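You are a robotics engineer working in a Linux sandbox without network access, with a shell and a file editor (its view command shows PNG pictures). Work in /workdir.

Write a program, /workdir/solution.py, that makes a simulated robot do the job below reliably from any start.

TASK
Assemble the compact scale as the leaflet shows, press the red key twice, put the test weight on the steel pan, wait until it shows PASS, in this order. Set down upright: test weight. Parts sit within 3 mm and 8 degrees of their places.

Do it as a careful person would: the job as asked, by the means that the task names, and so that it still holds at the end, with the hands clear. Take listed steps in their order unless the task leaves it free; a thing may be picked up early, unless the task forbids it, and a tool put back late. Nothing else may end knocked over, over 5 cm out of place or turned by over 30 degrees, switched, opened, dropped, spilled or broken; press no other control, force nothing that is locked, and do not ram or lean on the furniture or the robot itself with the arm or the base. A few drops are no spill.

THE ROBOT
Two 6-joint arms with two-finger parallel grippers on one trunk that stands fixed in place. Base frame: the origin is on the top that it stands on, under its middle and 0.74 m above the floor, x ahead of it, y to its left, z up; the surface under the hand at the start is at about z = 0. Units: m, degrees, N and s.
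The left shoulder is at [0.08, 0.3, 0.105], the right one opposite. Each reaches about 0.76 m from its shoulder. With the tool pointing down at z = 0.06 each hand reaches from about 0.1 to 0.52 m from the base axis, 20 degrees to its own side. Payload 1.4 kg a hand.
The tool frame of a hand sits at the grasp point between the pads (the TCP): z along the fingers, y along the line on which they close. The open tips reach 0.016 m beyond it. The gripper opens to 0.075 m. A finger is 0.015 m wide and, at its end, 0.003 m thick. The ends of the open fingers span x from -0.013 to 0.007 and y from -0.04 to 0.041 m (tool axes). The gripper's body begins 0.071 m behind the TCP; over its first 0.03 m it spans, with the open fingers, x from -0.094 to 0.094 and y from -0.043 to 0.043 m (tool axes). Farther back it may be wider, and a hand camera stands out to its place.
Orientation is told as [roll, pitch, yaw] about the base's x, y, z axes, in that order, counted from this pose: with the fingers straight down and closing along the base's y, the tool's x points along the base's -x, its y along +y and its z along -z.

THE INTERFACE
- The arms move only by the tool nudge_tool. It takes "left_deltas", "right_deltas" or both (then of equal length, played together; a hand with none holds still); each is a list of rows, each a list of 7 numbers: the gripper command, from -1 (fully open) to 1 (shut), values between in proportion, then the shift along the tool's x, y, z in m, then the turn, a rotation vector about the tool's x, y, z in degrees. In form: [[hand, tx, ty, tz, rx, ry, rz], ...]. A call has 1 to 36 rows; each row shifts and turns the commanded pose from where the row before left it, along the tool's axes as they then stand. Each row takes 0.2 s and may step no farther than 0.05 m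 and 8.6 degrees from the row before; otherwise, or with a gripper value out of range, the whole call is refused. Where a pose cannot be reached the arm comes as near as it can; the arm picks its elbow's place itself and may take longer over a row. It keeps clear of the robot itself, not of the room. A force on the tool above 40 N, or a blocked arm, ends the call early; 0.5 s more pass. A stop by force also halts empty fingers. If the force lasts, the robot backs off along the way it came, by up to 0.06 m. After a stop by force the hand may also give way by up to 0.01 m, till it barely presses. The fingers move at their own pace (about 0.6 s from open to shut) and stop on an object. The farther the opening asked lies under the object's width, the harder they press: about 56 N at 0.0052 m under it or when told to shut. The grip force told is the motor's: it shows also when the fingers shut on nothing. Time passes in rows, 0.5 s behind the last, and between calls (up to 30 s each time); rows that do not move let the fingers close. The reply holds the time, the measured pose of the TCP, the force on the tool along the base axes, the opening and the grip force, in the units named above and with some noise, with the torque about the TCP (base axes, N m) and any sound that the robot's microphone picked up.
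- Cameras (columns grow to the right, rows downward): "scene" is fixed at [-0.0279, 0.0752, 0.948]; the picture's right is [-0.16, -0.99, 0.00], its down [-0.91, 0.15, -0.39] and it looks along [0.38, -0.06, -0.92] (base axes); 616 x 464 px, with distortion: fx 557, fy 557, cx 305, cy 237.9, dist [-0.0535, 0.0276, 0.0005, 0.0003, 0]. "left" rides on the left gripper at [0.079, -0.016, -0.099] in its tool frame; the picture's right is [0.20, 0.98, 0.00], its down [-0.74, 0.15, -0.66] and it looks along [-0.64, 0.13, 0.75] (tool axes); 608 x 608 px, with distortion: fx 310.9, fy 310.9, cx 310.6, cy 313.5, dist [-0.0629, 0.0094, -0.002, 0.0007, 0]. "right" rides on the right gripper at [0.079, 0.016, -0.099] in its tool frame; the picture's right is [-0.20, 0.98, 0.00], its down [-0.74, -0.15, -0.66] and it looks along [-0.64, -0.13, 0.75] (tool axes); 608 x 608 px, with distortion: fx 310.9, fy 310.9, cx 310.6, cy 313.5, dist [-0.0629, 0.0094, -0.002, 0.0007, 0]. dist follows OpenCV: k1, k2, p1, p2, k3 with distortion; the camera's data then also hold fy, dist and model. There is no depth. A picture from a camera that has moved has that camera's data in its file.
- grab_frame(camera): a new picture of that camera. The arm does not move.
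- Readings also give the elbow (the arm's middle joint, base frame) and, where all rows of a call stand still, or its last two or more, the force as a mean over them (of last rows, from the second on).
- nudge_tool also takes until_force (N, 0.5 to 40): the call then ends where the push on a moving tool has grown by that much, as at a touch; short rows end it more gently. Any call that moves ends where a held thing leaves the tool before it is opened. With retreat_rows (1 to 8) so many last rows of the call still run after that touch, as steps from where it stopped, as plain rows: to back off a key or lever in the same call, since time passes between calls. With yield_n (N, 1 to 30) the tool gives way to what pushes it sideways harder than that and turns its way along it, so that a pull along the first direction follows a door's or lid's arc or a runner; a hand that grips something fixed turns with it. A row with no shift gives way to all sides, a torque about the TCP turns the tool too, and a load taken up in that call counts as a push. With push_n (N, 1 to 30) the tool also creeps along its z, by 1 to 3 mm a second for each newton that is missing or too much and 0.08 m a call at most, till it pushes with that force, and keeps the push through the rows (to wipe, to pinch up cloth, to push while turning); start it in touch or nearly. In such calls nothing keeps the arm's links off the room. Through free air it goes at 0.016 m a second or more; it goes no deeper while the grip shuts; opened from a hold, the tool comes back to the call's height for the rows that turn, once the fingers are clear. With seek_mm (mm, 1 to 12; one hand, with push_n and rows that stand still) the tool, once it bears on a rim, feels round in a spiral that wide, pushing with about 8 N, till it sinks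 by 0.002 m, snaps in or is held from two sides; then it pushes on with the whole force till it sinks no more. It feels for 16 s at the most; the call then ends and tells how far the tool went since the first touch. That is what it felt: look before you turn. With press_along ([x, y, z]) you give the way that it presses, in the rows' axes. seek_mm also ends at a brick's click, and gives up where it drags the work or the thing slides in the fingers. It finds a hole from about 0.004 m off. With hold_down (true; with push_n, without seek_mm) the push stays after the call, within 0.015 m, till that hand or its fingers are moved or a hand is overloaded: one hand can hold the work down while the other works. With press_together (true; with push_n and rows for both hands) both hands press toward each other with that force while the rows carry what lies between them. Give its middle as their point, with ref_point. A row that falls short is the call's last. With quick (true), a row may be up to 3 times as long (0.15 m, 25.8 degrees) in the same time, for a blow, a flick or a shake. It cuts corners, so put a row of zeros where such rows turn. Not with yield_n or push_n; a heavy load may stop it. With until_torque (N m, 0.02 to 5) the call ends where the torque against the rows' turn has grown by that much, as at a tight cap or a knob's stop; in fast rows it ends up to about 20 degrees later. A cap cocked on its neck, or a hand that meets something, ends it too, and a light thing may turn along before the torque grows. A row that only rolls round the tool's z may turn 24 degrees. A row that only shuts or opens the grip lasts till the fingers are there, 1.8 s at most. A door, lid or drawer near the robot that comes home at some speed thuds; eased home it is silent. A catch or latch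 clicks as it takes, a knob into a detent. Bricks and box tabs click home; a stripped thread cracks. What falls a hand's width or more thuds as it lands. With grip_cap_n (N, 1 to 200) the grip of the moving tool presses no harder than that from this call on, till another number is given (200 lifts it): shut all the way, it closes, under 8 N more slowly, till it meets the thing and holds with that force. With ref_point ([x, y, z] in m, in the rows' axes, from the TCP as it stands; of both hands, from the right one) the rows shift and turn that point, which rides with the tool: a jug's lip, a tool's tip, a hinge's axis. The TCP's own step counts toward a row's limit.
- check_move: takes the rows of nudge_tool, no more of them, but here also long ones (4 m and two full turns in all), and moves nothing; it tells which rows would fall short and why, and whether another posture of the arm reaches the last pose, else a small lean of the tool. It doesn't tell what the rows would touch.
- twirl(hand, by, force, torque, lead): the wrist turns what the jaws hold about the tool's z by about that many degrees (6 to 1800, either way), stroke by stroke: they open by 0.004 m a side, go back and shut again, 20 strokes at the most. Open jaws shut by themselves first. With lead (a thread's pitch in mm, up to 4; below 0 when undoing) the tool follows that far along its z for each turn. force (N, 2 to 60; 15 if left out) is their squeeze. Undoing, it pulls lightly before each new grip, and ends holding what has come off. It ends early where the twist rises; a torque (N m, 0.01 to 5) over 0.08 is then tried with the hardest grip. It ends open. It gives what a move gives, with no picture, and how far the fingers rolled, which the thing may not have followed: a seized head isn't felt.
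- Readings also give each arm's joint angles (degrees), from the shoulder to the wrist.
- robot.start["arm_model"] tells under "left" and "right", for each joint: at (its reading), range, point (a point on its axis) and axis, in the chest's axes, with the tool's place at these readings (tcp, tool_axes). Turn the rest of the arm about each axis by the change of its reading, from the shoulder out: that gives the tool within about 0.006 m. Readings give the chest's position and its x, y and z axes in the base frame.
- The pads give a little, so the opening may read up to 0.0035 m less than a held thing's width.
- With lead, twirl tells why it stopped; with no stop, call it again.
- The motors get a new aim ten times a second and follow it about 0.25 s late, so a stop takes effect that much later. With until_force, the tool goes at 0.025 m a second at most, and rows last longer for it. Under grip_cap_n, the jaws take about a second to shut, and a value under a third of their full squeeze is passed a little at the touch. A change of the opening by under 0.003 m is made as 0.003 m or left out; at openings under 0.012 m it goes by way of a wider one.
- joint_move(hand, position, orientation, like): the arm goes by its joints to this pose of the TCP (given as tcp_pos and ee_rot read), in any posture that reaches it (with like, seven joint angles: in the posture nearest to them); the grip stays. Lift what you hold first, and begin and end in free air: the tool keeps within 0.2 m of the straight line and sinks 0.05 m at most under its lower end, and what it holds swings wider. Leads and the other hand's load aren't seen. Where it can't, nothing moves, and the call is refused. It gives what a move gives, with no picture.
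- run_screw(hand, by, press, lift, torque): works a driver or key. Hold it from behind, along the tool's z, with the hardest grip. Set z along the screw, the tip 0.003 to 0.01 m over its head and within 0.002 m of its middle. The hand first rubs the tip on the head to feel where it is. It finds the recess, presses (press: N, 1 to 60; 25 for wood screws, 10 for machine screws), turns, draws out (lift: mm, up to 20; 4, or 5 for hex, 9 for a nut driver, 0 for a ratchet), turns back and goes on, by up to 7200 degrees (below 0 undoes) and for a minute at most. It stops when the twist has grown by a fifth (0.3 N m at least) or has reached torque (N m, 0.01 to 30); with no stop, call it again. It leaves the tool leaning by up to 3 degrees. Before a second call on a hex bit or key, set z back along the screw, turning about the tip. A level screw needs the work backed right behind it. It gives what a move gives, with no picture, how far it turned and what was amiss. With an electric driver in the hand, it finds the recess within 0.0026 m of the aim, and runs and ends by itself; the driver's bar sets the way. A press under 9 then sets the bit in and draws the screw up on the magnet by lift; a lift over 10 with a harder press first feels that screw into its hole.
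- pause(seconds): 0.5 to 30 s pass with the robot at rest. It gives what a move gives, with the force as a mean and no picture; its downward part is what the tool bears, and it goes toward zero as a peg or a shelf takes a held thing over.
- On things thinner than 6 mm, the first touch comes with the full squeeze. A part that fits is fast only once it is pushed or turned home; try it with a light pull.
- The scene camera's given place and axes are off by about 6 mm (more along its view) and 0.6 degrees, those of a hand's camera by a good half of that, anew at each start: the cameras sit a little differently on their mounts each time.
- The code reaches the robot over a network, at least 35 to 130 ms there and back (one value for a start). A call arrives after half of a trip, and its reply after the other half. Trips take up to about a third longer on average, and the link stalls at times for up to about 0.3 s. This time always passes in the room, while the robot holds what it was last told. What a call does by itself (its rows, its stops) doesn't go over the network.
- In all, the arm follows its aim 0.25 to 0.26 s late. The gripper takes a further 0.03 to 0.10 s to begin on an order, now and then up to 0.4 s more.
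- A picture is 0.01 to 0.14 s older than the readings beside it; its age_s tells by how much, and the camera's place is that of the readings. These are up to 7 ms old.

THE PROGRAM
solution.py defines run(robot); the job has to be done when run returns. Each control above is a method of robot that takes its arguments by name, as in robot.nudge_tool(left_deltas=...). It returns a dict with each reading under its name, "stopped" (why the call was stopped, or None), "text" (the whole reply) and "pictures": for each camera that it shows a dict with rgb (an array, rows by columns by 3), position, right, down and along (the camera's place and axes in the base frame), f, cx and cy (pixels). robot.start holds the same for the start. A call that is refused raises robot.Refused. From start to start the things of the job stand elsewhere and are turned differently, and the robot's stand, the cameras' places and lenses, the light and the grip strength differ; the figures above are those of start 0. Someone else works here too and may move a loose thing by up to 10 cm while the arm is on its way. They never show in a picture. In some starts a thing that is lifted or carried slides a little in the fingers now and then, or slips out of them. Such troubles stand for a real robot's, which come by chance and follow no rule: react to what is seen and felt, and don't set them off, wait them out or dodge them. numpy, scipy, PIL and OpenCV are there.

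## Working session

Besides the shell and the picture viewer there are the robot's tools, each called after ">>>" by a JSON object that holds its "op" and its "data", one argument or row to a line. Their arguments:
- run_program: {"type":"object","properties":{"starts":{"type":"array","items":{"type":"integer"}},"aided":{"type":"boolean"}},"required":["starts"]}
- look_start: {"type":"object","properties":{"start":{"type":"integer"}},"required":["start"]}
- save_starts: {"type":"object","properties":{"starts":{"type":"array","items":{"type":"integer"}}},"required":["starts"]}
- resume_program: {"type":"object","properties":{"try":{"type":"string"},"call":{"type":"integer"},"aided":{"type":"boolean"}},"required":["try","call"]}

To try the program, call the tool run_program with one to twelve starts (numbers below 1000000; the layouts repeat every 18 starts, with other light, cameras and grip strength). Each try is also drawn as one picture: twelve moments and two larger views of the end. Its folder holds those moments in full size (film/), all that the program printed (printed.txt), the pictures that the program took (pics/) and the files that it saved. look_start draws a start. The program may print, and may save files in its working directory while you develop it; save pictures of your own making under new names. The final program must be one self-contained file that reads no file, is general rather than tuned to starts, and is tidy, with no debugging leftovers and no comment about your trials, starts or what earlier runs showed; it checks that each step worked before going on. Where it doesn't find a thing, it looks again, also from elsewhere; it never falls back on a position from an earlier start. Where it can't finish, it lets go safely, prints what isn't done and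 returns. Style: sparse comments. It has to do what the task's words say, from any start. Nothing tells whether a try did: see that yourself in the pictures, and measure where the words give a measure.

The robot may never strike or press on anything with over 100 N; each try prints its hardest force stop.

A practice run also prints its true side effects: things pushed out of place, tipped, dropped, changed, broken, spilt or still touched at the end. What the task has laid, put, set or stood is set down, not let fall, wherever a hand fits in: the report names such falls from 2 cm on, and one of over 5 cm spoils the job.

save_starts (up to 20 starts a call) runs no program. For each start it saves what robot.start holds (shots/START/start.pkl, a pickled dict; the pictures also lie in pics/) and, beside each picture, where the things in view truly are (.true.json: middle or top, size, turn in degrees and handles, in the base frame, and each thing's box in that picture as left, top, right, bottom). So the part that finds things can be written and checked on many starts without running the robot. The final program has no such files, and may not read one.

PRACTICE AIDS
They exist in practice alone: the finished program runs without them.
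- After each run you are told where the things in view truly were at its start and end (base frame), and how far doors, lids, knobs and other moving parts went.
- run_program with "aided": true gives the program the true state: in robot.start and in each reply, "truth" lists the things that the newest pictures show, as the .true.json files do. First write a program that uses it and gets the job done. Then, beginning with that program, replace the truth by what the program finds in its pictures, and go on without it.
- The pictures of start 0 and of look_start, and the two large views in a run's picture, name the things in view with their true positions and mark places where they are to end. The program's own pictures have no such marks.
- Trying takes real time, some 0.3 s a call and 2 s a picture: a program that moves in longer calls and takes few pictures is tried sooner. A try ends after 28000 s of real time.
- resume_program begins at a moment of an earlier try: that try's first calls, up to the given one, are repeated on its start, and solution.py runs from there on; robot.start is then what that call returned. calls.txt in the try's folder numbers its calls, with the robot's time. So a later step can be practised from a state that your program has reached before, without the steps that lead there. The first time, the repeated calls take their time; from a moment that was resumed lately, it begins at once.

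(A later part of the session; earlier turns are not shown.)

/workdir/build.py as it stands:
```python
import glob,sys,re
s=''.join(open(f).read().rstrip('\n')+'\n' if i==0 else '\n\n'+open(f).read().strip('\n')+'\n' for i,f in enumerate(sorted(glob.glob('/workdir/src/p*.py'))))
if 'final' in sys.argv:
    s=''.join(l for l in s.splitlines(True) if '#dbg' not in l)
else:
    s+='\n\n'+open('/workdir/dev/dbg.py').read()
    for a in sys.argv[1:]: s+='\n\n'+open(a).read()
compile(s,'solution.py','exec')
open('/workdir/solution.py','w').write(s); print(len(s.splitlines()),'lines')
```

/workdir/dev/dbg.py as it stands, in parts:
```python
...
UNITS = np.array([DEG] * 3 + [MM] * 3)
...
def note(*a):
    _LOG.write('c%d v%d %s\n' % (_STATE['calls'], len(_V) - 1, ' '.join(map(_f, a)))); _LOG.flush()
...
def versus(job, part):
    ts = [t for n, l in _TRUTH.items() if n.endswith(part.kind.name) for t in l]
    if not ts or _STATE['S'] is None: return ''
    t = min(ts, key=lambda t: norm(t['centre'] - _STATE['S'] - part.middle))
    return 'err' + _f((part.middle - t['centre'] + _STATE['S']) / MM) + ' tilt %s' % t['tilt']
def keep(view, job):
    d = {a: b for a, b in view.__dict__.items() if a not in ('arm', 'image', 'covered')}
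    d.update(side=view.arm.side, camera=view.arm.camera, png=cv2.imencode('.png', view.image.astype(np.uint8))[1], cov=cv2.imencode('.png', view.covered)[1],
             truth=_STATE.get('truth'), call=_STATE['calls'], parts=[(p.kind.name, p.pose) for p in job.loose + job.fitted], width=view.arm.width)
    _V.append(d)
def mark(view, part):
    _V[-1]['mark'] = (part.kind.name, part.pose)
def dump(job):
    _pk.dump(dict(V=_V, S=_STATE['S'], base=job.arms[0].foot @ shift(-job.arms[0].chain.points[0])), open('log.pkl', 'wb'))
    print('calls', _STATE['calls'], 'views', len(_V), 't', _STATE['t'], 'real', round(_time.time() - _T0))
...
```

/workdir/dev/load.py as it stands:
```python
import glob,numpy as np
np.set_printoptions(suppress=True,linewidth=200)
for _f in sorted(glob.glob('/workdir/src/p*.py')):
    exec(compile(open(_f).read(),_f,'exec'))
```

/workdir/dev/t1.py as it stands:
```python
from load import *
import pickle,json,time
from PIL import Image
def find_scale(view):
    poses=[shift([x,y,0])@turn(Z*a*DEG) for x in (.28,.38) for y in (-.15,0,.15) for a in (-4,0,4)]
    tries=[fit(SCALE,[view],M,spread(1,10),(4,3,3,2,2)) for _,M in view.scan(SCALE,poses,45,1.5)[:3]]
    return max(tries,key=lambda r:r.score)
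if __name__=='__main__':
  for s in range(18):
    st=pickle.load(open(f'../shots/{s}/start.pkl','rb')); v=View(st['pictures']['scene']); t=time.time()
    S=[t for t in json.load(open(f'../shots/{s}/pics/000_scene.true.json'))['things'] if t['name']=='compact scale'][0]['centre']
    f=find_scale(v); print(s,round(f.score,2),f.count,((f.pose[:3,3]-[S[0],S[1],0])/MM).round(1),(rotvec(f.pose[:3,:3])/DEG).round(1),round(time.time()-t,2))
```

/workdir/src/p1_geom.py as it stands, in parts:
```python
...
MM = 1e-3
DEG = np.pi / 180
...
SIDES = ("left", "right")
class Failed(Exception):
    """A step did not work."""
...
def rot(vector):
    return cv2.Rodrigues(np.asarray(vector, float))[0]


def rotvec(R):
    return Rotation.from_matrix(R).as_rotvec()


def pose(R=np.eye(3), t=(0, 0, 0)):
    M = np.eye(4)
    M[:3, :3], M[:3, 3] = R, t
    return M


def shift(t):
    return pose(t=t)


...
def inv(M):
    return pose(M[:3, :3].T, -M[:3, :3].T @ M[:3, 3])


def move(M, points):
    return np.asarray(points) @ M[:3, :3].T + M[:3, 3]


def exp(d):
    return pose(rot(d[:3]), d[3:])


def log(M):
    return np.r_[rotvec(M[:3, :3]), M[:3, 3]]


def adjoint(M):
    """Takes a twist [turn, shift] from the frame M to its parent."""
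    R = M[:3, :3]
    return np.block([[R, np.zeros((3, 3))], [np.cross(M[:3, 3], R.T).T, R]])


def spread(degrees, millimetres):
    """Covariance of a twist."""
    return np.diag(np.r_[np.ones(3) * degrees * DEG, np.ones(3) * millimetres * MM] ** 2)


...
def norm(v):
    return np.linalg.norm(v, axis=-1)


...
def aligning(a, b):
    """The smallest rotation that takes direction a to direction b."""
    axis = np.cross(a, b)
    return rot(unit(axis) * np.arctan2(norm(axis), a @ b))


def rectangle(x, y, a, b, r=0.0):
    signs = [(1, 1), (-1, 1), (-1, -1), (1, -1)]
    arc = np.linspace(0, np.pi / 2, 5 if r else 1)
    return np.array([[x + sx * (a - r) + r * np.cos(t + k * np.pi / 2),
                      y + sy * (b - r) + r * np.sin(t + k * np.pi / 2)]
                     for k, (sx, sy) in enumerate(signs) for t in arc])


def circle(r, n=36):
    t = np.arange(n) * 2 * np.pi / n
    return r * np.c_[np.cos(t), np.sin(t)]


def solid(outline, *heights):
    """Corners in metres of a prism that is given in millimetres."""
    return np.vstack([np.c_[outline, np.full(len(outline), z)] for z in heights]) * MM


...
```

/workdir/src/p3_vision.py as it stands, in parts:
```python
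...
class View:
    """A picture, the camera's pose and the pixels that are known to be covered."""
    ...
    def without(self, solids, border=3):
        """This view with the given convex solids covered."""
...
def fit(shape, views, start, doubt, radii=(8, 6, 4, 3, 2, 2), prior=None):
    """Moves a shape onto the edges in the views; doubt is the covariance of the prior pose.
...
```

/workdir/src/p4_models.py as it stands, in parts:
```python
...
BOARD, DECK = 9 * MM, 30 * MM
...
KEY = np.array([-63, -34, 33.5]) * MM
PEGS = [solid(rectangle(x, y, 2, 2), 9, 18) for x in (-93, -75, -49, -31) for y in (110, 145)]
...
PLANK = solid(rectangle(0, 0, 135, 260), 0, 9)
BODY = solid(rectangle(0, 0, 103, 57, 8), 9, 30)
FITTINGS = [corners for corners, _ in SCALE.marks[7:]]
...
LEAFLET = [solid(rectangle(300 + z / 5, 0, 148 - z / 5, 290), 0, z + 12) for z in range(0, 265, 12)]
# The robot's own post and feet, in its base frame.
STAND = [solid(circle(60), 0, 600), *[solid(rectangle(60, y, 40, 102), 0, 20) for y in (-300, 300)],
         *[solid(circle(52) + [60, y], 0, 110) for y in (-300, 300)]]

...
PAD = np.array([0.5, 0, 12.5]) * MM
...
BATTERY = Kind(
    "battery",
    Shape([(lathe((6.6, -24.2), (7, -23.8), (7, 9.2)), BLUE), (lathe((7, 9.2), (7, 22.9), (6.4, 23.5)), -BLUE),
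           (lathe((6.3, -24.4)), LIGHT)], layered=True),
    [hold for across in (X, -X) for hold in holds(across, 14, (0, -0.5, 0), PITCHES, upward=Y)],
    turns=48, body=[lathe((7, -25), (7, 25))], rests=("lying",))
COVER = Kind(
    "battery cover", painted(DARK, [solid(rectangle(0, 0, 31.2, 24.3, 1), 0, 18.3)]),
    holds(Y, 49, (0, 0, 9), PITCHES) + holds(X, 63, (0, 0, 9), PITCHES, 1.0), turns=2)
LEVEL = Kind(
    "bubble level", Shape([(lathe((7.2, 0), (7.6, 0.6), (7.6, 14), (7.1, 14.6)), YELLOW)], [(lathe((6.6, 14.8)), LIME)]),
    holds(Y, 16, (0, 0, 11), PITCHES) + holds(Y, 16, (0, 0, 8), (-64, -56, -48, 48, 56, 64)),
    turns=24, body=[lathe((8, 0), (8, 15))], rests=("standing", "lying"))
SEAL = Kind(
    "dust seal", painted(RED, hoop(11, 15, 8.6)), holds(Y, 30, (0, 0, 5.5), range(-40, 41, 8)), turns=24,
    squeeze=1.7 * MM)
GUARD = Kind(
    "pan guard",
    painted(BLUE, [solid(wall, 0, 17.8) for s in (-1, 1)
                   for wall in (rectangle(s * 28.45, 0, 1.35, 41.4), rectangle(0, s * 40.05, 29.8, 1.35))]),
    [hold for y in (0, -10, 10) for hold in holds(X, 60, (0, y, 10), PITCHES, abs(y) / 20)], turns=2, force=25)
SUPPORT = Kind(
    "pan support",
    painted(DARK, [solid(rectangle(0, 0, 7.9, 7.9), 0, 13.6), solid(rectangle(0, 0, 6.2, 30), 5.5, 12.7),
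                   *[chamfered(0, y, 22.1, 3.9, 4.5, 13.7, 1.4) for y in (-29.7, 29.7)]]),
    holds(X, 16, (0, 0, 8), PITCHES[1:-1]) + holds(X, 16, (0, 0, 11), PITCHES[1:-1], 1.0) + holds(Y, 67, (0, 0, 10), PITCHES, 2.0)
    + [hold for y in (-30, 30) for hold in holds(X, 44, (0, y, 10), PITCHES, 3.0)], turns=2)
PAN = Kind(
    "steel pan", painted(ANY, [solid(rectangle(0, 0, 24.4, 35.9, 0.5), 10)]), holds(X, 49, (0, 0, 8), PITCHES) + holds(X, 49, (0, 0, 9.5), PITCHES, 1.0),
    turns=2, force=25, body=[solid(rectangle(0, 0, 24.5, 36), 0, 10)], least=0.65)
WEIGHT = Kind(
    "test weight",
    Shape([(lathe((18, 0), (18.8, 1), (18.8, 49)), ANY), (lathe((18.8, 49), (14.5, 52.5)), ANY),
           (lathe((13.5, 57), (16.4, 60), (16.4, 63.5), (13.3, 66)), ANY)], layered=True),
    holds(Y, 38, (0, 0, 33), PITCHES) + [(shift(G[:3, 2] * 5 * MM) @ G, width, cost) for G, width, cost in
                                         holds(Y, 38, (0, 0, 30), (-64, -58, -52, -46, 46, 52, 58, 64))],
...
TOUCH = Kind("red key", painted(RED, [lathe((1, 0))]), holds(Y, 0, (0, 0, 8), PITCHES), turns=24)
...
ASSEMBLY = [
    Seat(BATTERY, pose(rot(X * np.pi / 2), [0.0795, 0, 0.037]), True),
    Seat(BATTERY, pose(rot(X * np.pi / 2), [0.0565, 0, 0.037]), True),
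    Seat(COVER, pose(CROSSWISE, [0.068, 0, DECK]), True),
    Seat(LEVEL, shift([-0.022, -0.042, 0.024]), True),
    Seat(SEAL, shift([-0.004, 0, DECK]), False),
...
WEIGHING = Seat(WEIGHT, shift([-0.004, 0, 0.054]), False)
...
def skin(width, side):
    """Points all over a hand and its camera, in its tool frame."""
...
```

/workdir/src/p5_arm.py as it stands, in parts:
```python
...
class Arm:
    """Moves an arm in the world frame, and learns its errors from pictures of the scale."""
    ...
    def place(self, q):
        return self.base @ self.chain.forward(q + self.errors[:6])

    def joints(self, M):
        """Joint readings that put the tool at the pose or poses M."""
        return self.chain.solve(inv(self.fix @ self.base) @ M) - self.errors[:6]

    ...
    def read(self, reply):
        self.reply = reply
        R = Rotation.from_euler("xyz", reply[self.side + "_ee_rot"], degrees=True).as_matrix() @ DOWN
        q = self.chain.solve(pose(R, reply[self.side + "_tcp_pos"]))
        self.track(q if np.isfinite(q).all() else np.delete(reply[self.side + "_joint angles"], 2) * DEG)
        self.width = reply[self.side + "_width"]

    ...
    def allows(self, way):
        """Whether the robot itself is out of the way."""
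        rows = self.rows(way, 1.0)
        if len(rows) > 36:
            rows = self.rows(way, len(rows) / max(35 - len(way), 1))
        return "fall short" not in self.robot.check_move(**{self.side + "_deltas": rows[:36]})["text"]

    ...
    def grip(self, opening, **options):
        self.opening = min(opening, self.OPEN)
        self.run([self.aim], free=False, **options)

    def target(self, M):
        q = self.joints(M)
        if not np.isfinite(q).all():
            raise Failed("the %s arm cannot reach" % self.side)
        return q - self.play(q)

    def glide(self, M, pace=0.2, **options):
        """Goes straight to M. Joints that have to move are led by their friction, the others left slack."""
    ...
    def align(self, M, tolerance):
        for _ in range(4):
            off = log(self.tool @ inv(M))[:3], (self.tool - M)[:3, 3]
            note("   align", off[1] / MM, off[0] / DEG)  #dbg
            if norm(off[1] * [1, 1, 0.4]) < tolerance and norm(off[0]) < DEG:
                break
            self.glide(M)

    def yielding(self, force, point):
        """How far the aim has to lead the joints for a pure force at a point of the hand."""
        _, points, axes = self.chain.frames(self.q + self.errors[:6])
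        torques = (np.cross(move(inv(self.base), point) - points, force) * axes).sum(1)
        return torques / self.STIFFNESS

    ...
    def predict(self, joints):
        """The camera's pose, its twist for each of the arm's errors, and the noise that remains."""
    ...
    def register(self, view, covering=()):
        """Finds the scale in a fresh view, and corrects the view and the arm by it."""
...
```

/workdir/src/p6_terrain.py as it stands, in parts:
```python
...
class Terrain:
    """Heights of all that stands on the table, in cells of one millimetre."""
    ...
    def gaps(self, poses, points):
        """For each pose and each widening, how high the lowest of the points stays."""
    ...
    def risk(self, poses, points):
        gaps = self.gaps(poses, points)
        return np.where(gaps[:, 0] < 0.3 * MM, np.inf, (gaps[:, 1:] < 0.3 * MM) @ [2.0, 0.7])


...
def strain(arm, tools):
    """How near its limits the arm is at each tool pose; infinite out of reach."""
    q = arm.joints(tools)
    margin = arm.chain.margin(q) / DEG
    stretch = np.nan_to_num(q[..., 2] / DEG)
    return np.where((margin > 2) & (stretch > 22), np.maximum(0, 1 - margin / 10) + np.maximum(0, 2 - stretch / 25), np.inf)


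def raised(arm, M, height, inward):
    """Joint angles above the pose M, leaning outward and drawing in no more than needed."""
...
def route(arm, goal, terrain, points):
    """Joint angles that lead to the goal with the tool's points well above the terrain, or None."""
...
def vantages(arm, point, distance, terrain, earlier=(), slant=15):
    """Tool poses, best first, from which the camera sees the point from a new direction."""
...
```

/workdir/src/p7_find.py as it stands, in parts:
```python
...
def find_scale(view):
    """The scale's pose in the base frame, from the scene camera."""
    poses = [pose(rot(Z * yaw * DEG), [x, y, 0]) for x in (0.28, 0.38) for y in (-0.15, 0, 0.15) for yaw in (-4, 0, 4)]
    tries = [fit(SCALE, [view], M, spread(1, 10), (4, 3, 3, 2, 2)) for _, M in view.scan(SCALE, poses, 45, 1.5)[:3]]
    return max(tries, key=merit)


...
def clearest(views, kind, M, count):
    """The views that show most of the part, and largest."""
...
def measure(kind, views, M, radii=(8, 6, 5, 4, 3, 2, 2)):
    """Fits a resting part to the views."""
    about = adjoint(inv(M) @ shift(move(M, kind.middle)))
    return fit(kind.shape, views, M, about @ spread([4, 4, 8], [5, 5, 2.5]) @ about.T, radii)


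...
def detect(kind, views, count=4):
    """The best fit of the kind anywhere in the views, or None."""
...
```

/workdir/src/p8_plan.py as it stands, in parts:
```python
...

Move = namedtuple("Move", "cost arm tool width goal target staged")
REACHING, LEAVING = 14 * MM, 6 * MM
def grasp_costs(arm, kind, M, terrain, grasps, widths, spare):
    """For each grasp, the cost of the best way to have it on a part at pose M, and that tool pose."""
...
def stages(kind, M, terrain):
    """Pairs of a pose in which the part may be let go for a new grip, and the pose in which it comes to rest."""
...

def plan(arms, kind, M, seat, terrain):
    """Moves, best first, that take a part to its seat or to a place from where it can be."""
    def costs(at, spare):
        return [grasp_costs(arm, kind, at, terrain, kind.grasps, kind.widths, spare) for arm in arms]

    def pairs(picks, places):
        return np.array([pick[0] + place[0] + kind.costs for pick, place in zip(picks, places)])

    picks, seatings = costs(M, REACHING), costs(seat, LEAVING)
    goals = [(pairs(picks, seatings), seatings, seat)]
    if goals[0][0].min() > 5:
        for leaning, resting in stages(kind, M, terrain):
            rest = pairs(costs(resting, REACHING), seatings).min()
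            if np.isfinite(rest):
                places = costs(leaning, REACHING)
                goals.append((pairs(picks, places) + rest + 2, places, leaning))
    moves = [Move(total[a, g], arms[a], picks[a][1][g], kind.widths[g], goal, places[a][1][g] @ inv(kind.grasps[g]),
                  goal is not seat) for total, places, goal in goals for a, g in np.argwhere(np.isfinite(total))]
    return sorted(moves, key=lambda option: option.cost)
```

View /workdir/start0/pics/000_scene.png

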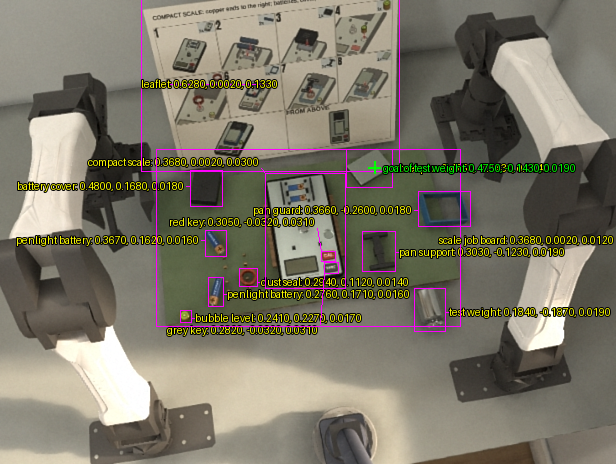

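```bash
cd /workdir; nproc; ls runs | tail -8; grep -E "PLAN|lowered|push|SEATED|put " runs/011*/log.txt | cut -c1-170; cat dev/dv.py | head -40
```

```text
2
010_start6
011_start8
012_start2
012_start8
013_start8
014_start2
014_start8
015_start2
c82 v21 PLAN battery left 1.04 False 0.01 [79.5 0.0 37.0] [-0.0 -0.0 -1.0]
c93 v23 put [1.0] 16.54
c104 v27 lowered [0.4 -0.1 3.8] [0.1 0.0 -0.4]  [1.4 -3.2 2.9]
c105 v27 push 4 [0.3 -0.5 1.9] [-0.1 -0.0 -0.4]  [0.5 -0.7 6.3] None
c106 v27 push 8 [-0.5 -0.6 -2.1] [-0.0 -0.0 -0.4]  [0.4 0.9 8.9] None
c107 v27 push 14 [-1.1 -1.0 -4.0] [-0.3 -0.0 -0.5]  [0.8 -0.1 16.5] None
c108 v27 push 20 [-1.7 -1.4 -5.1] [-0.3 -0.0 -0.5]  [-0.4 0.4 21.8] None
c109 v27 push 27 [-3.2 -0.4 -8.8] [0.0 -0.0 -0.5]  [-1.6 1.6 26.8] None
c119 v30 SEATED battery 0.69 [-0.0 0.4 0.2] [-1.7 -0.0 -1.1] err[-0.5 0.4 1.2] tilt 16
c125 v32 PLAN battery left 2.84 False 0.01 [56.5 0.0 37.0] [-0.1 -0.1 -1.0]
c133 v34 put [0.9] 16.54
c146 v39 lowered [0.4 -0.4 4.3] [0.2 0.0 -0.1]  [0.3 0.8 2.1]
c147 v39 push 4 [0.5 -0.3 2.3] [0.1 0.0 -0.1]  [1.0 -0.3 4.9] None
c148 v39 push 8 [-0.1 -0.6 -2.5] [-0.0 -0.0 -0.2]  [0.2 -1.1 9.7] None
c149 v39 push 14 [-0.8 -0.2 -4.0] [-0.0 -0.0 -0.1]  [-1.5 1.6 14.0] None
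c150 v39 push 20 [-1.1 0.1 -5.0] [-0.0 -0.0 -0.1]  [0.1 -1.2 20.9] None
c151 v39 push 27 [-3.2 2.0 -11.3] [0.6 0.0 -0.1]  [-0.8 1.6 24.9] None
c161 v42 SEATED battery 0.72 [0.1 0.0 -0.5] [-1.7 -0.0 -0.5] err[0.6 0.0 0.5] tilt 8
c167 v44 PLAN battery cover left 0.95 False 0.05 [68.0 0.0 30.0] [0.0 -0.1 -1.0]
c179 v48 put [0.8] 17.99
c192 v53 lowered [0.1 0.5 4.4] [0.1 -0.2 0.2]  [1.0 0.0 1.5]
c193 v53 push 4 [-0.5 0.9 0.4] [0.5 -0.2 0.2]  [0.7 0.0 4.1] None
c194 v53 push 8 [-0.6 0.8 -0.6] [0.5 -0.3 0.2]  [0.5 0.7 8.9] None
c195 v53 push 14 [-1.1 0.5 -2.0] [0.5 -0.3 0.2]  [3.8 -2.2 13.7] None
c196 v53 push 20 [-1.7 0.5 -3.7] [0.4 -0.2 0.2]  [0.9 0.2 20.0] None
c197 v53 push 27 [-2.9 1.6 -6.6] [0.5 0.0 0.2]  [-0.9 0.7 26.3] None
c207 v56 SEATED battery cover 0.90 [0.1 0.1 -0.4] [0.1 0.7 0.0] err[0.1 0.1 0.7] tilt 0
c213 v58 PLAN bubble level left 0.13 False 0.02 [-22.0 -42.0 24.0] [0.1 -0.0 -1.0]
c221 v60 put [inf] 10.00
c236 v66 lowered [1.0 0.8 1.1] [-0.1 -0.0 -0.0]  [3.8 -3.9 1.9]
c237 v66 push 4 [1.1 0.9 0.3] [0.1 -0.2 0.0]  [0.4 -0.6 5.5] None
c238 v66 push 8 [0.8 1.2 -0.6] [0.2 -0.3 0.0]  [1.7 -1.6 9.9] None
c239 v66 push 14 [0.6 1.8 -2.6] [0.2 -0.5 0.0]  [-0.5 2.7 14.2] None
c240 v66 push 20 [0.8 1.9 -3.4] [0.4 -0.5 0.0]  [1.4 0.1 19.7] None
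c241 v66 push 27 [-0.4 3.5 -5.9] [0.8 -0.3 0.0]  [0.1 1.1 26.9] None
c251 v69 SEATED bubble level 0.72 [-0.1 -0.2 0.1] [-0.6 0.7 0.0] err[-0.1 -0.2 0.6] tilt 0
c257 v71 PLAN dust seal left 2.04 False 0.03 [-4.0 0.0 30.0] [0.0 -0.0 -1.0]
c302 v84 PLAN dust seal right 1.93 False 0.03 [-4.0 0.0 30.0] [0.4 0.1 -0.9]
c302 v84 PLAN dust seal right 2.07 False 0.03 [-4.0 0.0 30.0] [0.3 0.2 -0.9]
c302 v84 PLAN dust seal left 2.10 False 0.03 [-4.0 0.0 30.0] [0.1 -0.2 -1.0]
c350 v97 PLAN dust seal left 1.82 False 0.03 [-4.0 0.0 30.0] [0.1 -0.2 -1.0]
c399 v110 PLAN dust seal right 1.86 False 0.03 [-4.0 0.0 30.0] [0.1 0.2 -1.0]
c449 v123 PLAN dust seal left 1.83 False 0.03 [-4.0 0.0 30.0] [0.0 -0.2 -1.0]
c503 v138 PLAN dust seal right 1.52 False 0.03 [-4.0 0.0 30.0] [0.0 0.1 -1.0]
from load import *
from t1 import find_scale
import pickle,time
def ori(arm,p,yaw,tilt,az=None):
    f=arm.foot[:3,3]
    az=np.arctan2(p[1]-f[1],p[0]-f[0]) if az is None else az*DEG
    return pose(rot(tilt*DEG*np.array([np.sin(az),-np.cos(az),0]))@rot(yaw*DEG*Z)@DOWN,p)
def go(arm,p,yaw,tilt,az=None):
    arm.fix=np.eye(4); q=arm.joints(ori(arm,np.array(p,float),yaw,tilt,az))
    if arm.chain.margin(q)<2*DEG: print('UNREACH',arm.side,p,yaw,tilt); return False
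    if not arm.allows([q]): print('SELF',p,yaw,tilt); return False
    return arm.run([q,q])
def pack(v,**k):
    return dict(pic=dict(rgb=v.image.astype(np.uint8),f=v.focal[0],fy=v.focal[1],cx=v.centre[0],cy=v.centre[1],dist=v.dist,position=v.pose[:3,3],right=v.pose[:3,0],down=v.pose[:3,1],along=v.pose[:3,2]),side=v.arm.side,joints=v.joints,tool=v.pose@inv(v.arm.camera),width=v.arm.width,**k)
def setup(robot,L):
    f=find_scale(View(robot.start['pictures']['scene'])); S=f.pose; base=inv(pose(rot(Z*rotvec(S[:3,:3])[2]),S[:3,3]*[1,1,0]))
    arms=[Arm(robot,s,base) for s in SIDES]; park=[a.q.copy() for a in arms]
    for a,sg,pk in zip(arms,(1,-1),park):
        for p,yaw,tilt,az in (((0,.04,.135),-80,20,-40),((-.04,-.0,.12),-140,15,-70),((0,-.02,.11),-30,25,-60),((.03,.03,.135),40,25,0),((.05,0,.11),10,10,-40),((0,0,.11),-90,25,-100)):
            if go(a,[p[0],p[1]*sg,p[2]],yaw*sg,tilt,az*sg):
                v=a.look(); before=v.pose; t=time.time(); ok=a.register(v); d=log(inv(before@inv(a.camera))@v.pose@inv(a.camera))
                print(a.side,ok,round(v.score,2),(d[:3]/DEG).round(2),(d[3:]/MM).round(1),round(time.time()-t,1)); L.append(pack(v,tag='cal'))
        a.run([pk])
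    return arms,park
def unpack(l): return View(l['pic'])
def dots(v,uv,S=2,col=(255,0,255),im=None,gamma=1.0,r=10):
    if im is None: im=cv2.resize((255*(v.image/255)**gamma).astype(np.uint8),None,fx=S,fy=S,interpolation=cv2.INTER_CUBIC)
    for u in uv: cv2.circle(im,tuple(((u+.5)*S*16-8).round().astype(int)),r,col,-1,cv2.LINE_AA,4)
    return im
def save(ims,cols,name='a'):
    h=max(i.shape[0] for i in ims); w=max(i.shape[1] for i in ims); W=np.zeros((h*((len(ims)+cols-1)//cols),w*cols,3),np.uint8)
    for j,i in enumerate(ims): W[(j//cols)*h:(j//cols)*h+i.shape[0],(j%cols)*w:(j%cols)*w+i.shape[1]]=i
    cv2.imwrite(f'/workdir/v/{name}.png',W[...,::-1])
def ortho(v,M,u0,u1,v0,v1,res,gamma=1.0,grid=10):
    """picture of plane z=0 of frame M; columns x, rows y (mm)"""
    U,V=np.meshgrid(np.arange(u0,u1,res),np.arange(v0,v1,res)); im=v.sample(v.project(move(M,np.stack([U,V,0*U],-1)*MM)))
    im=(255*(im/255)**gamma).astype(np.uint8)
    if grid:
      for u in range(int(np.ceil(u0/grid))*grid,u1,grid):
        for w in range(int(np.ceil(v0/grid))*grid,v1,grid):
```

```bash
cd /workdir; cp -r src src_v1; python3 - <<'E'
import re
p='src/p4_models.py'; s=open(p).read()
s=s.replace("""STAND = [solid(circle(60), 0, 600), *[solid(rectangle(60, y, 40, 102), 0, 20) for y in (-300, 300)],
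         *[solid(circle(52) + [60, y], 0, 110) for y in (-300, 300)]]""",
"""STAND = [solid(circle(60), 0, 25), solid(circle(50), 0, 600), *[solid(rectangle(60, y, 40, 102), 0, 20) for y in (-300, 300)],
         *[solid(circle(58) + [66, y], 0, 150) for y in (-300, 300)]]""")
open(p,'w').write(s)
p='src/p6_terrain.py'; s=open(p).read()
s=s.replace("""        return np.where(gaps[:, 0] < 0.3 * MM, np.inf, (gaps[:, 1:] < 0.3 * MM) @ [2.0, 0.7])""",
"""        return np.where((gaps[:, 0] < 0.3 * MM) | (gaps[:, 2] < -0.07), np.inf, (gaps[:, 1:] < 0.3 * MM) @ [2.0, 0.7])""")
open(p,'w').write(s)
p='src/p8_plan.py'; s=open(p).read()
s=s.replace('''Move = namedtuple("Move", "cost arm tool width goal target staged")''','''Move = namedtuple("Move", "cost arm tool width goal place staged")''')
i=s.index('def plan(')
s=s[:i]+'''def plan(arms, kind, M, seat, terrain):
    """Yields moves, best first, that take a part to its seat or to a place from where it can be."""
    def costs(at, spare):
        return [grasp_costs(arm, kind, at, terrain, kind.grasps, kind.widths, spare) for arm in arms]

    def pairs(picks, places):
        return np.array([pick[0] + place[0] + kind.costs for pick, place in zip(picks, places)])

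    def moves(total, goal, places):
        return [Move(total[a, g], arms[a], picks[a][1][g], kind.widths[g], goal, places[a][1][g], goal is not seat)
                for a, g in np.argwhere(np.isfinite(total))]

    picks, seatings = costs(M, REACHING), costs(seat, LEAVING)
    options = sorted(moves(pairs(picks, seatings), seat, seatings), key=lambda option: option.cost)
    while options and options[0].cost < 5:
        yield options.pop(0)
    for leaning, resting in stages(kind, M, terrain):
        rest = pairs(costs(resting, REACHING), seatings).min()
        if np.isfinite(rest):
            places = costs(leaning, REACHING)
            options += moves(pairs(picks, places) + rest + 2, leaning, places)
    yield from sorted(options, key=lambda option: option.cost)
'''
open(p,'w').write(s)
E
cat > src/p9_job.py <<'E'

# ---------------------------------------------------------------- the job

class Astray(Failed):
    """A part is not where it was thought to be."""


class Part:
    """A part and its pose. While it is held, grasp is the tool's pose in the part's frame."""

    def __init__(self, kind, M):
        self.kind, self.pose = kind, M
        self.arm, self.grasp, self.width = None, None, 0.0

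    @property
    def solids(self):
        return [move(self.pose, corners) for corners in self.kind.solids]

    @property
    def middle(self):
        return move(self.pose, self.kind.middle)

    def bulk(self):
        """Points all over the hand and the part in it."""
        return np.vstack([skin(self.width, self.arm.side), move(inv(self.grasp), self.kind.points)])


def miss(kind, M, goal):
    """How far a part at M is from the goal: the shift of its middle and its turn, in world axes."""
    twin = min(kind.twins, key=lambda twin: norm(rotvec((M @ twin)[:3, :3] @ goal[:3, :3].T)))
    R = aligning(goal[:3, 2], M[:3, 2]) if kind.round else (M @ twin)[:3, :3] @ goal[:3, :3].T
    return move(M, kind.middle) - move(goal, kind.middle), rotvec(R)


def centred(grasp, planned):
    """The grasp that results when the fingers close on a part and square it up."""
    return planned @ exp(log(inv(planned) @ grasp) * [0, 1, 0, 1, 0, 1])


def clearance(tool, points, terrain):
    """The lift from the given pose after which the points are clear of everything near them."""
    return shift(Z * (max(0, -terrain.gaps(tool[None], points)[0, 2]) + 4 * MM))


class Job:
    SPOTS = np.array([(-0.15, 0.06), (-0.12, 0.25), (0.04, 0.28), (0.04, 0.14), (-0.05, 0.17)])
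    UNSEEN = solid(rectangle(-30, 0, 230, 420), 0, 72)
    ORDER = (BATTERY, GUARD, SEAL, SUPPORT, COVER, PAN, LEVEL, WEIGHT)

    def __init__(self, robot):
        self.robot = robot
        scale = find_scale(View(robot.start["pictures"]["scene"]))
        if scale.score < 0.5:
            raise Failed("the scale is not to be seen")
        base = inv(pose(rot(Z * rotvec(scale.pose[:3, :3])[2]), scale.pose[:3, 3] * [1, 1, 0]))
        self.arms = [Arm(robot, side, base) for side in SIDES]
        self.stand = [move(base, corners) for corners in STAND]
        self.clutter = [BODY, *FITTINGS, *PEGS, *self.stand]
        self.todo = [seat.kind for seat in ASSEMBLY + [WEIGHING]]
        self.loose, self.fitted, self.unseen = [], [], True

    def solids(self, but=None):
        return [corners for part in self.loose + self.fitted if part is not but for corners in part.solids]

    def terrain(self, but=None):
        return Terrain([PLANK, *LEAFLET, *self.clutter, *self.solids(but), *[self.UNSEEN] * self.unseen])

    def isolate(self, view, part):
        """The view with everything near the part covered, save what it stands on."""
        on_deck = (np.abs(part.middle[:2]) < BODY[:, :2].max(0)).all()
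        return view if on_deck else view.without(self.clutter + self.solids(part), 1)

    # ------------------------------------------------------------ getting about

    def travel(self, arm, goals, terrain, points=None):
        """Takes the hand to the first of the goals to which there is a free way."""
        for other in self.arms:
            if other is not arm:
                self.park(other)
        for goal in goals:
            way = route(arm, goal, terrain, skin(arm.opening, arm.side) if points is None else points)
            if way is not None:
                arm.parked = False
                return arm.run(way + way[-1:])
        return False

    def park(self, arm):
        if not arm.parked:
            arm.fix, arm.opening = np.eye(4), arm.OPEN
            way = route(arm, arm.place(arm.rest), self.terrain(), skin(arm.opening, arm.side))
            arm.run(way or [q for q in (raised(arm, arm.tool, 0.06, 0), arm.rest) if q is not None])
            arm.parked = True

    def look(self, arm):
        arm.fix = np.eye(4)
        view = arm.look()
        view.known = arm.register(view, self.solids())
        keep(view, self)  #dbg
        return view

    def observe(self, arm, point, distance, earlier=(), slant=25):
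        """A view of the point from a new direction, in a list that is empty if there is none."""
        arm.fix, arm.opening, terrain = np.eye(4), arm.OPEN, self.terrain()
        if self.travel(arm, vantages(arm, np.asarray(point), distance, terrain, earlier, slant), terrain):
            return [self.look(arm)]
        return []

    def close_ups(self, arm, part, slant):
        views = []
        for _ in range(2):
            views += self.observe(arm, part.middle, 0.165 + max(0, part.kind.middle[2] - 0.01) * 1.5, views, slant)
        return views

    # ------------------------------------------------------------ finding

    def calibrate(self, arm):
        views = []
        for x, distance in [(0, 0.26), (-0.02, 0.21), (0.02, 0.2), (-0.03, 0.19), (0, 0.19)] * 2:
            views += self.observe(arm, [x, 0, DECK], distance, views, 20)
            note("cal", arm.side, views[-1].known, views[-1].score)  #dbg
            if len(arm.sightings) >= 5:
                return views
        raise Failed("the %s camera does not find the scale" % arm.side)

    def survey(self):
        """Finds all loose parts anew."""
        self.loose, self.unseen, views, missing = [], True, [], list(self.todo)
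        for attempt in range(3):
            for arm, sign in zip(self.arms, (1, -1)):
                if not arm.sightings:
                    views += self.calibrate(arm)
                for x, y in self.SPOTS + attempt * np.array([-0.03, 0.03]):
                    views += self.observe(arm, [x, sign * y, BOARD], 0.25, views * attempt, 10 + 10 * attempt)
            for view in views:
                if not view.known:
                    view.pose = view.arm.predict(view.joints)[0]
            for kind in sorted(missing, key=self.ORDER.index):
                found = detect(kind, [view.without(self.clutter + self.solids(), 1) for view in views])
                note("found", kind.name, found and found.score, found and versus(self, Part(kind, found.pose)))  #dbg
                if found:
                    self.loose.append(Part(kind, found.pose))
                    missing.remove(kind)
            if not missing:
                self.unseen = False
                return
        raise Failed("the %s cannot be found" % missing[0].name)

    def inspect(self, arm, part):
        """Measures a part from near by, and checks that its neighbours have not been moved."""
        views = self.close_ups(arm, part, 28)
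        for other in self.loose:
            if norm(other.middle - part.middle) < 0.16 and views:
                clear = clearest([self.isolate(view, other) for view in views], other.kind, other.pose, 2)
                if clear:
                    found = (polish if other is part else measure)(other.kind, clear, other.pose)
                    note("inspect", other.kind.name, found.score, found.count, miss(other.kind, found.pose, other.pose)[0] / MM, versus(self, Part(other.kind, found.pose)))  #dbg
                    if found.score < other.kind.least - 0.1:
                        raise Astray("the %s is not where it was" % other.kind.name)
                    if other is part:
                        part.pose = found.pose

    def regard(self, part):
        """Looks how a held part sits in the hand, and where that is."""
        arm, kind, grasp = part.arm, part.kind, part.grasp
        part.pose = arm.tool @ inv(grasp)
        if arm.width < part.width - 7 * MM:
            part.arm = None
            raise Astray("the %s has slipped from the hand" % kind.name)
        view = self.look(arm)
        about = adjoint(grasp @ shift(PAD))
        found = fit(kind.shape, [view], arm.tool @ inv(grasp), about @ spread([0.7, 2, 0.7], [0.7, 0.5, 0.5]) @ about.T)
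        note("held", view.known, view.score, found.score, found.count, log(inv(grasp) @ inv(found.pose) @ arm.tool) / UNITS, arm.width / MM, versus(self, Part(kind, found.pose)))  #dbg
        part.pose, part.grasp = found.pose, inv(found.pose) @ arm.tool
        mark(view, part)  #dbg

    # ------------------------------------------------------------ handling

    def pick(self, part, step):
        """Takes the part and lifts it; tells whether the hand could get there."""
        arm, kind, planned, terrain = step.arm, part.kind, inv(part.pose) @ step.tool, self.terrain()
        arm.opening = min(step.width + REACHING, arm.OPEN)
        rise = clearance(step.tool, skin(arm.opening, arm.side), terrain)
        if not all(arm.allows([arm.joints(tool)]) for tool in (step.tool, step.place)):
            return False
        if not self.travel(arm, [shift(12 * MM * Z) @ rise @ step.tool], terrain):
            return False
        for _ in range(3):
            arm.align(rise @ part.pose @ planned, 1.5 * MM)
            view = self.isolate(self.look(arm), part)
            about = adjoint(inv(part.pose) @ shift(part.middle))
            found = fit(kind.shape, [view], part.pose, about @ spread([1, 1, 2], [2, 2, 0.5]) @ about.T)
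            off = (arm.tool - rise @ found.pose @ planned)[:3, 3]
            note("hover", view.known, found.score, found.count, miss(kind, found.pose, part.pose)[0] / MM, off / MM)  #dbg
            if found.score < kind.least - 0.15:
                raise Astray("the %s is not under the hand" % kind.name)
            part.pose = found.pose
            if norm(off[:2]) < 2 * MM:
                break
        arm.glide(shift(3 * MM * Z) @ part.pose @ planned, 0.3)
        arm.glide(part.pose @ planned)
        part.arm, part.width, part.grasp = arm, step.width, centred(inv(part.pose) @ arm.tool, planned)
        note("down", log(inv(part.pose @ planned) @ arm.tool) / UNITS)  #dbg
        arm.grip(max(0, step.width - kind.squeeze), grip_cap_n=kind.force)
        note("shut", arm.width / MM, step.width / MM, arm.reply[arm.side + "_grasp_force"])  #dbg
        if not -6 * MM < arm.width - step.width < 3 * MM:
            self.release(part, REACHING)
            raise Astray("the fingers missed the %s" % kind.name)
        arm.load = 1.0 if kind is WEIGHT else 0.0
        arm.glide(shift(Z * (0.025 + arm.load * 0.008)) @ arm.tool, 0.3)
        self.regard(part)
        return True

    def withdraw(self, arm):
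        arm.load = 0.0
        arm.run([q for q in (raised(arm, arm.tool, height, 0) for height in (0.008, 0.02, 0.04)) if q is not None] or [arm.aim], 0.4)

    def release(self, part, spare):
        arm, part.arm = part.arm, None
        arm.grip(part.width + spare, grip_cap_n=200)
        self.withdraw(arm)

    def carry(self, part, goal, precision):
        """Brings the held part to just above the goal; tells whether it is there."""
        arm, terrain = part.arm, self.terrain(part)
        rise = clearance(goal @ part.grasp, part.bulk(), terrain)
        if norm(part.middle - move(goal, part.kind.middle)) > 0.03:
            if not self.travel(arm, [shift(10 * MM * Z) @ rise @ goal @ part.grasp], terrain, part.bulk()):
                return False
        for attempt in range(6):
            if not np.isfinite(strain(arm, np.array([rise @ goal @ part.grasp, goal @ part.grasp]))).all():
                return False
            arm.align(rise @ goal @ part.grasp, precision)
            self.regard(part)
            off, turned = miss(part.kind, part.pose, rise @ goal)
            note("off", off / MM, turned / DEG)  #dbg
            if norm(off[:2]) < precision * (1 + attempt / 6) and norm(turned) < 1.2 * DEG * (1 + attempt / 6):
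                return True
        return False

    def lower(self, part, goal, clicks):
        """Lowers the held part to the goal and pushes it home; tells whether it got there."""
        arm, start = part.arm, part.arm.tool

        def height():
            return miss(part.kind, arm.tool @ inv(part.grasp), goal)[0][2]

        def push(force):
            return arm.run([arm.q + rest + arm.yielding(-force * Z, move(arm.tool, PAD))] * 2, 0.3, free=False)

        arm.glide(goal @ part.grasp)
        note("lowered", *[a / u for a, u in zip(miss(part.kind, arm.tool @ inv(part.grasp), goal), (MM, DEG))], arm.reply[arm.side + "_ft_force"])  #dbg
        rest = arm.aim - arm.q
        if height() < 7 * MM:
            for force in (4, 8, 12, 17, 23) if clicks else (3 + 5 * arm.load,):
                pushed = push(force)
                note("push", force, *[a / u for a, u in zip(miss(part.kind, arm.tool @ inv(part.grasp), goal), (MM, DEG))], arm.reply[arm.side + "_ft_force"], arm.reply["stopped"])  #dbg
                if "click" in arm.sounds or not pushed:
                    break
            push(1 + 5 * arm.load)
            self.regard(part)
            note("pushed", height() / MM)  #dbg
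            if height() < 3.5 * MM:
                part.pose = goal
                return True
        arm.glide(start)
        return False

    def set_aside(self, part, first=()):
        """Sets the held part down on a free spot."""
        arm, kind, terrain = part.arm, part.kind, self.terrain(part)
        options = [(*grasp_costs(arm, kind, goal, terrain, part.grasp[None], np.array([part.width]), REACHING),)
                   for goal, _ in stages(kind, part.pose, terrain)]
        goals = [tool[0] @ inv(part.grasp) for cost, tool in sorted(options, key=lambda o: o[0][0]) if np.isfinite(cost[0])]
        for goal in [*first, *goals[:6]]:
            if self.carry(part, goal, 3 * MM) and self.lower(part, goal, False):
                return self.release(part, REACHING)
        raise Failed("there is no place to set the %s down" % kind.name)

    def fetch(self, seat):
        """Picks up a part for the seat; gives it and the move that was chosen."""
        def moves(part):
            return plan(self.arms, part.kind, part.pose, seat.pose, self.terrain(part))

        options = [(step, part) for part in self.loose if part.kind is seat.kind for step in itertools.islice(moves(part), 1)]
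        for first, part in sorted(options, key=lambda option: option[0].cost):
            self.inspect(first.arm, part)
            for step in itertools.islice(moves(part), 40):
                note("PLAN", part.kind.name, step.arm.side, step.cost, step.staged, step.width, step.goal[:3, 3] / MM, step.tool[:3, 2])  #dbg
                goal = step.place @ inv(step.tool) @ part.pose
                if self.pick(part, step):
                    return part, step, goal
        raise Failed("there is no way to take the %s" % seat.kind.name)

    def install(self, seat):
        kind = seat.kind
        for attempt in range(7):
            try:
                part, step, goal = self.fetch(seat)
                if step.staged:
                    self.set_aside(part, [goal])
                elif any(self.carry(part, goal, 0.7 * MM) and self.lower(part, goal, seat.clicks) for _ in range(3)):
                    self.release(part, LEAVING)
                    found = measure(kind, self.close_ups(step.arm, part, 35), seat.pose)
                    note("SEATED", kind.name, found.score, *[a / u for a, u in zip(miss(kind, found.pose, seat.pose), (MM, DEG))], versus(self, Part(kind, found.pose)))  #dbg
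                    self.loose.remove(part)
                    self.fitted.append(part)
                    self.todo.remove(kind)
                    return
                else:
                    self.set_aside(part)
            except Astray as trouble:
                note("ASTRAY", trouble)  #dbg
                self.survey()
        raise Failed("the %s does not go in" % kind.name)

    def press(self):
        terrain = self.terrain()
        options = [(cost + extra, arm, tool) for arm in self.arms for extra, cost, tool in zip(
            TOUCH.costs, *grasp_costs(arm, TOUCH, shift(KEY), terrain, TOUCH.grasps, TOUCH.widths, 0))]
        _, arm, tool = min(options, key=lambda option: option[0])
        for force in (4, 7):
            self.observe(arm, [-.0735, .016, .03], .15, (), 25)  #dbg
            arm.opening = 0.0
            self.travel(arm, [shift(20 * MM * Z) @ tool], terrain)
            for _ in range(2):
                arm.align(tool, MM)
                self.look(arm)
            down = arm.target(shift(-6 * MM * Z) @ tool) + arm.yielding(-force * Z, KEY)
            arm.run([down, down], 0.3, free=False)
            note("pressing", force, (arm.tool - tool)[:3, 3] / MM, arm.reply[arm.side + "_ft_force"])  #dbg
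            arm.run([arm.target(shift(5 * MM * Z) @ tool)], 0.5)
            note("pressed", force)  #dbg
            self.look(arm)
            self.withdraw(arm)
        for _ in range(3):  #dbg
            self.observe(arm, [-.0735, .016, .03], .15, (), 25)  #dbg


def run(robot):
    job = Job(robot)
    try:  #dbg
        job.survey()
        for seat in ASSEMBLY:
            job.install(seat)
        job.press()
        job.install(WEIGHING)
        for _ in range(4):  #dbg
            job.observe(job.arms[1], [-.0735, .016, .03], .15, (), 25)  #dbg
            robot.pause(seconds=2)  #dbg
        for arm in job.arms:
            job.park(arm)
    finally:  #dbg
        dump(job)  #dbg
E
python3 build.py
```

```text
1449 lines
```

>>> {"op": "run_program", "data": {
  "starts": [3,2],
  "aided": true
}}

```text
start 3: the program crashed; ended at 789 s after 591 calls; force stops 0; side effects: none; picture: runs/016_start3/film.png
truly, at the start (base frame, m): dust seal middle [0.218, 0.199, 0.014], turned -97.0 degrees; steel pan middle [0.363, -0.073, 0.014], turned -90.0 degrees; pan guard middle [0.4, -0.21, 0.018], turned -65.0 degrees; penlight battery middle [0.119, 0.13, 0.007], turned -85.0 degrees; penlight battery middle [0.3, 0.308, 0.016], turned -135.0 degrees; battery cover middle [0.433, 0.185, 0.018], turned 15.0 degrees; bubble level middle [0.227, 0.278, 0.017], turned 95.0 degrees; pan support middle [0.193, -0.05, 0.016], turned 95.0 degrees; red key middle [0.255, 0.018, 0.031], slid to -0.0 (shut 0.0, open 0.002); test weight middle [0.189, -0.143, 0.042], turned -116.0 degrees; steel pan top [0.363, -0.073, 0.019], turned -90.0 degrees; compact scale middle [0.318, 0.052, 0.03], turned -90.0 degrees; scale job board middle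 [0.318, 0.052, 0.012], turned -90.0 degrees; leaflet middle [0.584, 0.043, 0.133], turned -89.0 degrees; grey key middle [0.232, 0.018, 0.031], slid to -0.0 (shut 0.0, open 0.002)
truly, at the end (base frame, m): dust seal middle [0.218, 0.199, 0.014], turned -97.0 degrees; steel pan middle [0.363, -0.073, 0.014], turned -90.0 degrees; pan guard middle [0.4, -0.21, 0.018], turned -65.0 degrees; penlight battery middle [0.398, 0.052, 0.036], turned -90.0 degrees; penlight battery middle [0.375, 0.052, 0.043], turned -90.0 degrees; battery cover middle [0.358, 0.186, 0.018], turned 0.0 degrees; bubble level middle [0.227, 0.278, 0.017], turned 95.0 degrees; pan support middle [0.193, -0.05, 0.016], turned 95.0 degrees; red key middle [0.255, 0.018, 0.031], slid to -0.0 (shut 0.0, open 0.002); test weight middle [0.189, -0.143, 0.042], turned -116.0 degrees; steel pan top [0.363, -0.073, 0.019], turned -90.0 degrees; compact scale middle [0.318, 0.052, 0.03], turned -90.0 degrees; scale job board middle [0.318, 0.052, 0.012], turned -90.0 degrees; grey key middle [0.232, 0.018, 0.031], slid to -0.0 (shut 0.0, open 0.002); leaflet middle [0.584, 0.043, 0.133], turned -89.0 degrees
truly, parts that move: red key slides from 0 (shut) to 2 (open) mm: -0 at the start, -0 to -0 on the way, -0 at the end; grey key slides from 0 (shut) to 2 (open) mm: -0 at the start, -0 to -0 on the way, -0 at the end
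calls 591 views 128 t 789.2 real 846
Traceback (most recent call last):
  File "solution.py", line 1449, in run
    _run(Spy(robot))
    ~~~~^^^^^^^^^^^^
  File "solution.py", line 1387, in run
    job.install(seat)
    ~~~~~~~~~~~^^^^^^
  File "solution.py", line 1357, in install
    raise Failed("the %s does not go in" % kind.name)
<run_path>.Failed: the battery cover does not go in

start 2: the program ran to its end; ended at 793 s after 561 calls; force stops 0; side effects: none; picture: runs/016_start2/film.png
truly, at the start (base frame, m): dust seal middle [0.358, 0.211, 0.014], turned 103.0 degrees; steel pan middle [0.413, -0.173, 0.014], turned -90.0 degrees; pan guard middle [0.464, -0.296, 0.018], turned -134.0 degrees; penlight battery middle [0.177, -0.016, 0.007], turned 143.0 degrees; penlight battery middle [0.268, 0.26, 0.007], turned 34.0 degrees; battery cover middle [0.392, 0.133, 0.018], turned -165.0 degrees; bubble level middle [0.224, 0.145, 0.008], turned -81.0 degrees; pan support middle [0.247, -0.277, 0.016], turned 144.0 degrees; red key middle [0.305, -0.082, 0.031], slid to -0.0 (shut 0.0, open 0.002); test weight middle [0.335, -0.286, 0.042], turned -171.0 degrees; steel pan top [0.413, -0.173, 0.019], turned -90.0 degrees; compact scale middle [0.368, -0.048, 0.03], turned -90.0 degrees; grey key middle [0.282, -0.082, 0.031], slid to -0.0 (shut 0.0, open 0.002); scale job board middle [0.368, -0.048, 0.012], turned -90.0 degrees; leaflet middle [0.628, -0.048, 0.133], turned -90.0 degrees; duster middle [0.618, 0.652, 0.021], its own corners [[0.557, 0.625, 0.001], [0.523, 0.701, 0.004], [0.632, 0.601, 0.042], [0.673, 0.568, 0.001]], 21% lying open
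truly, at the end (base frame, m): dust seal middle [0.358, 0.211, 0.014], turned 102.0 degrees; steel pan middle [0.363, -0.048, 0.05], turned -90.0 degrees; pan guard middle [0.363, -0.048, 0.038], turned -90.0 degrees; battery cover middle [0.435, -0.048, 0.038], turned 91.0 degrees; bubble level middle [0.345, -0.09, 0.032], turned 99.0 degrees; pan support middle [0.363, -0.048, 0.046], turned 90.0 degrees; red key middle [0.304, -0.082, 0.031], slid to -0.0 (shut 0.0, open 0.002); test weight middle [0.363, -0.048, 0.088], turned -49.0 degrees; steel pan top [0.363, -0.048, 0.055], turned -90.0 degrees; compact scale middle [0.367, -0.048, 0.03], turned -90.0 degrees; grey key middle [0.281, -0.082, 0.031], slid to -0.0 (shut 0.0, open 0.002); scale job board middle [0.368, -0.048, 0.012], turned -90.0 degrees; leaflet middle [0.628, -0.048, 0.133], turned -90.0 degrees; duster middle [0.618, 0.652, 0.021], its own corners [[0.557, 0.625, 0.001], [0.523, 0.701, 0.004], [0.632, 0.601, 0.042], [0.673, 0.568, 0.001]], 21% lying open
truly, parts that move: red key slides from 0 (shut) to 2 (open) mm: -0 at the start, -0 to 1.5 on the way, -0 at the end; grey key slides from 0 (shut) to 2 (open) mm: -0 at the start, -0 to -0 on the way, -0 at the end
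calls 561 views 128 t 793.4 real 775
```

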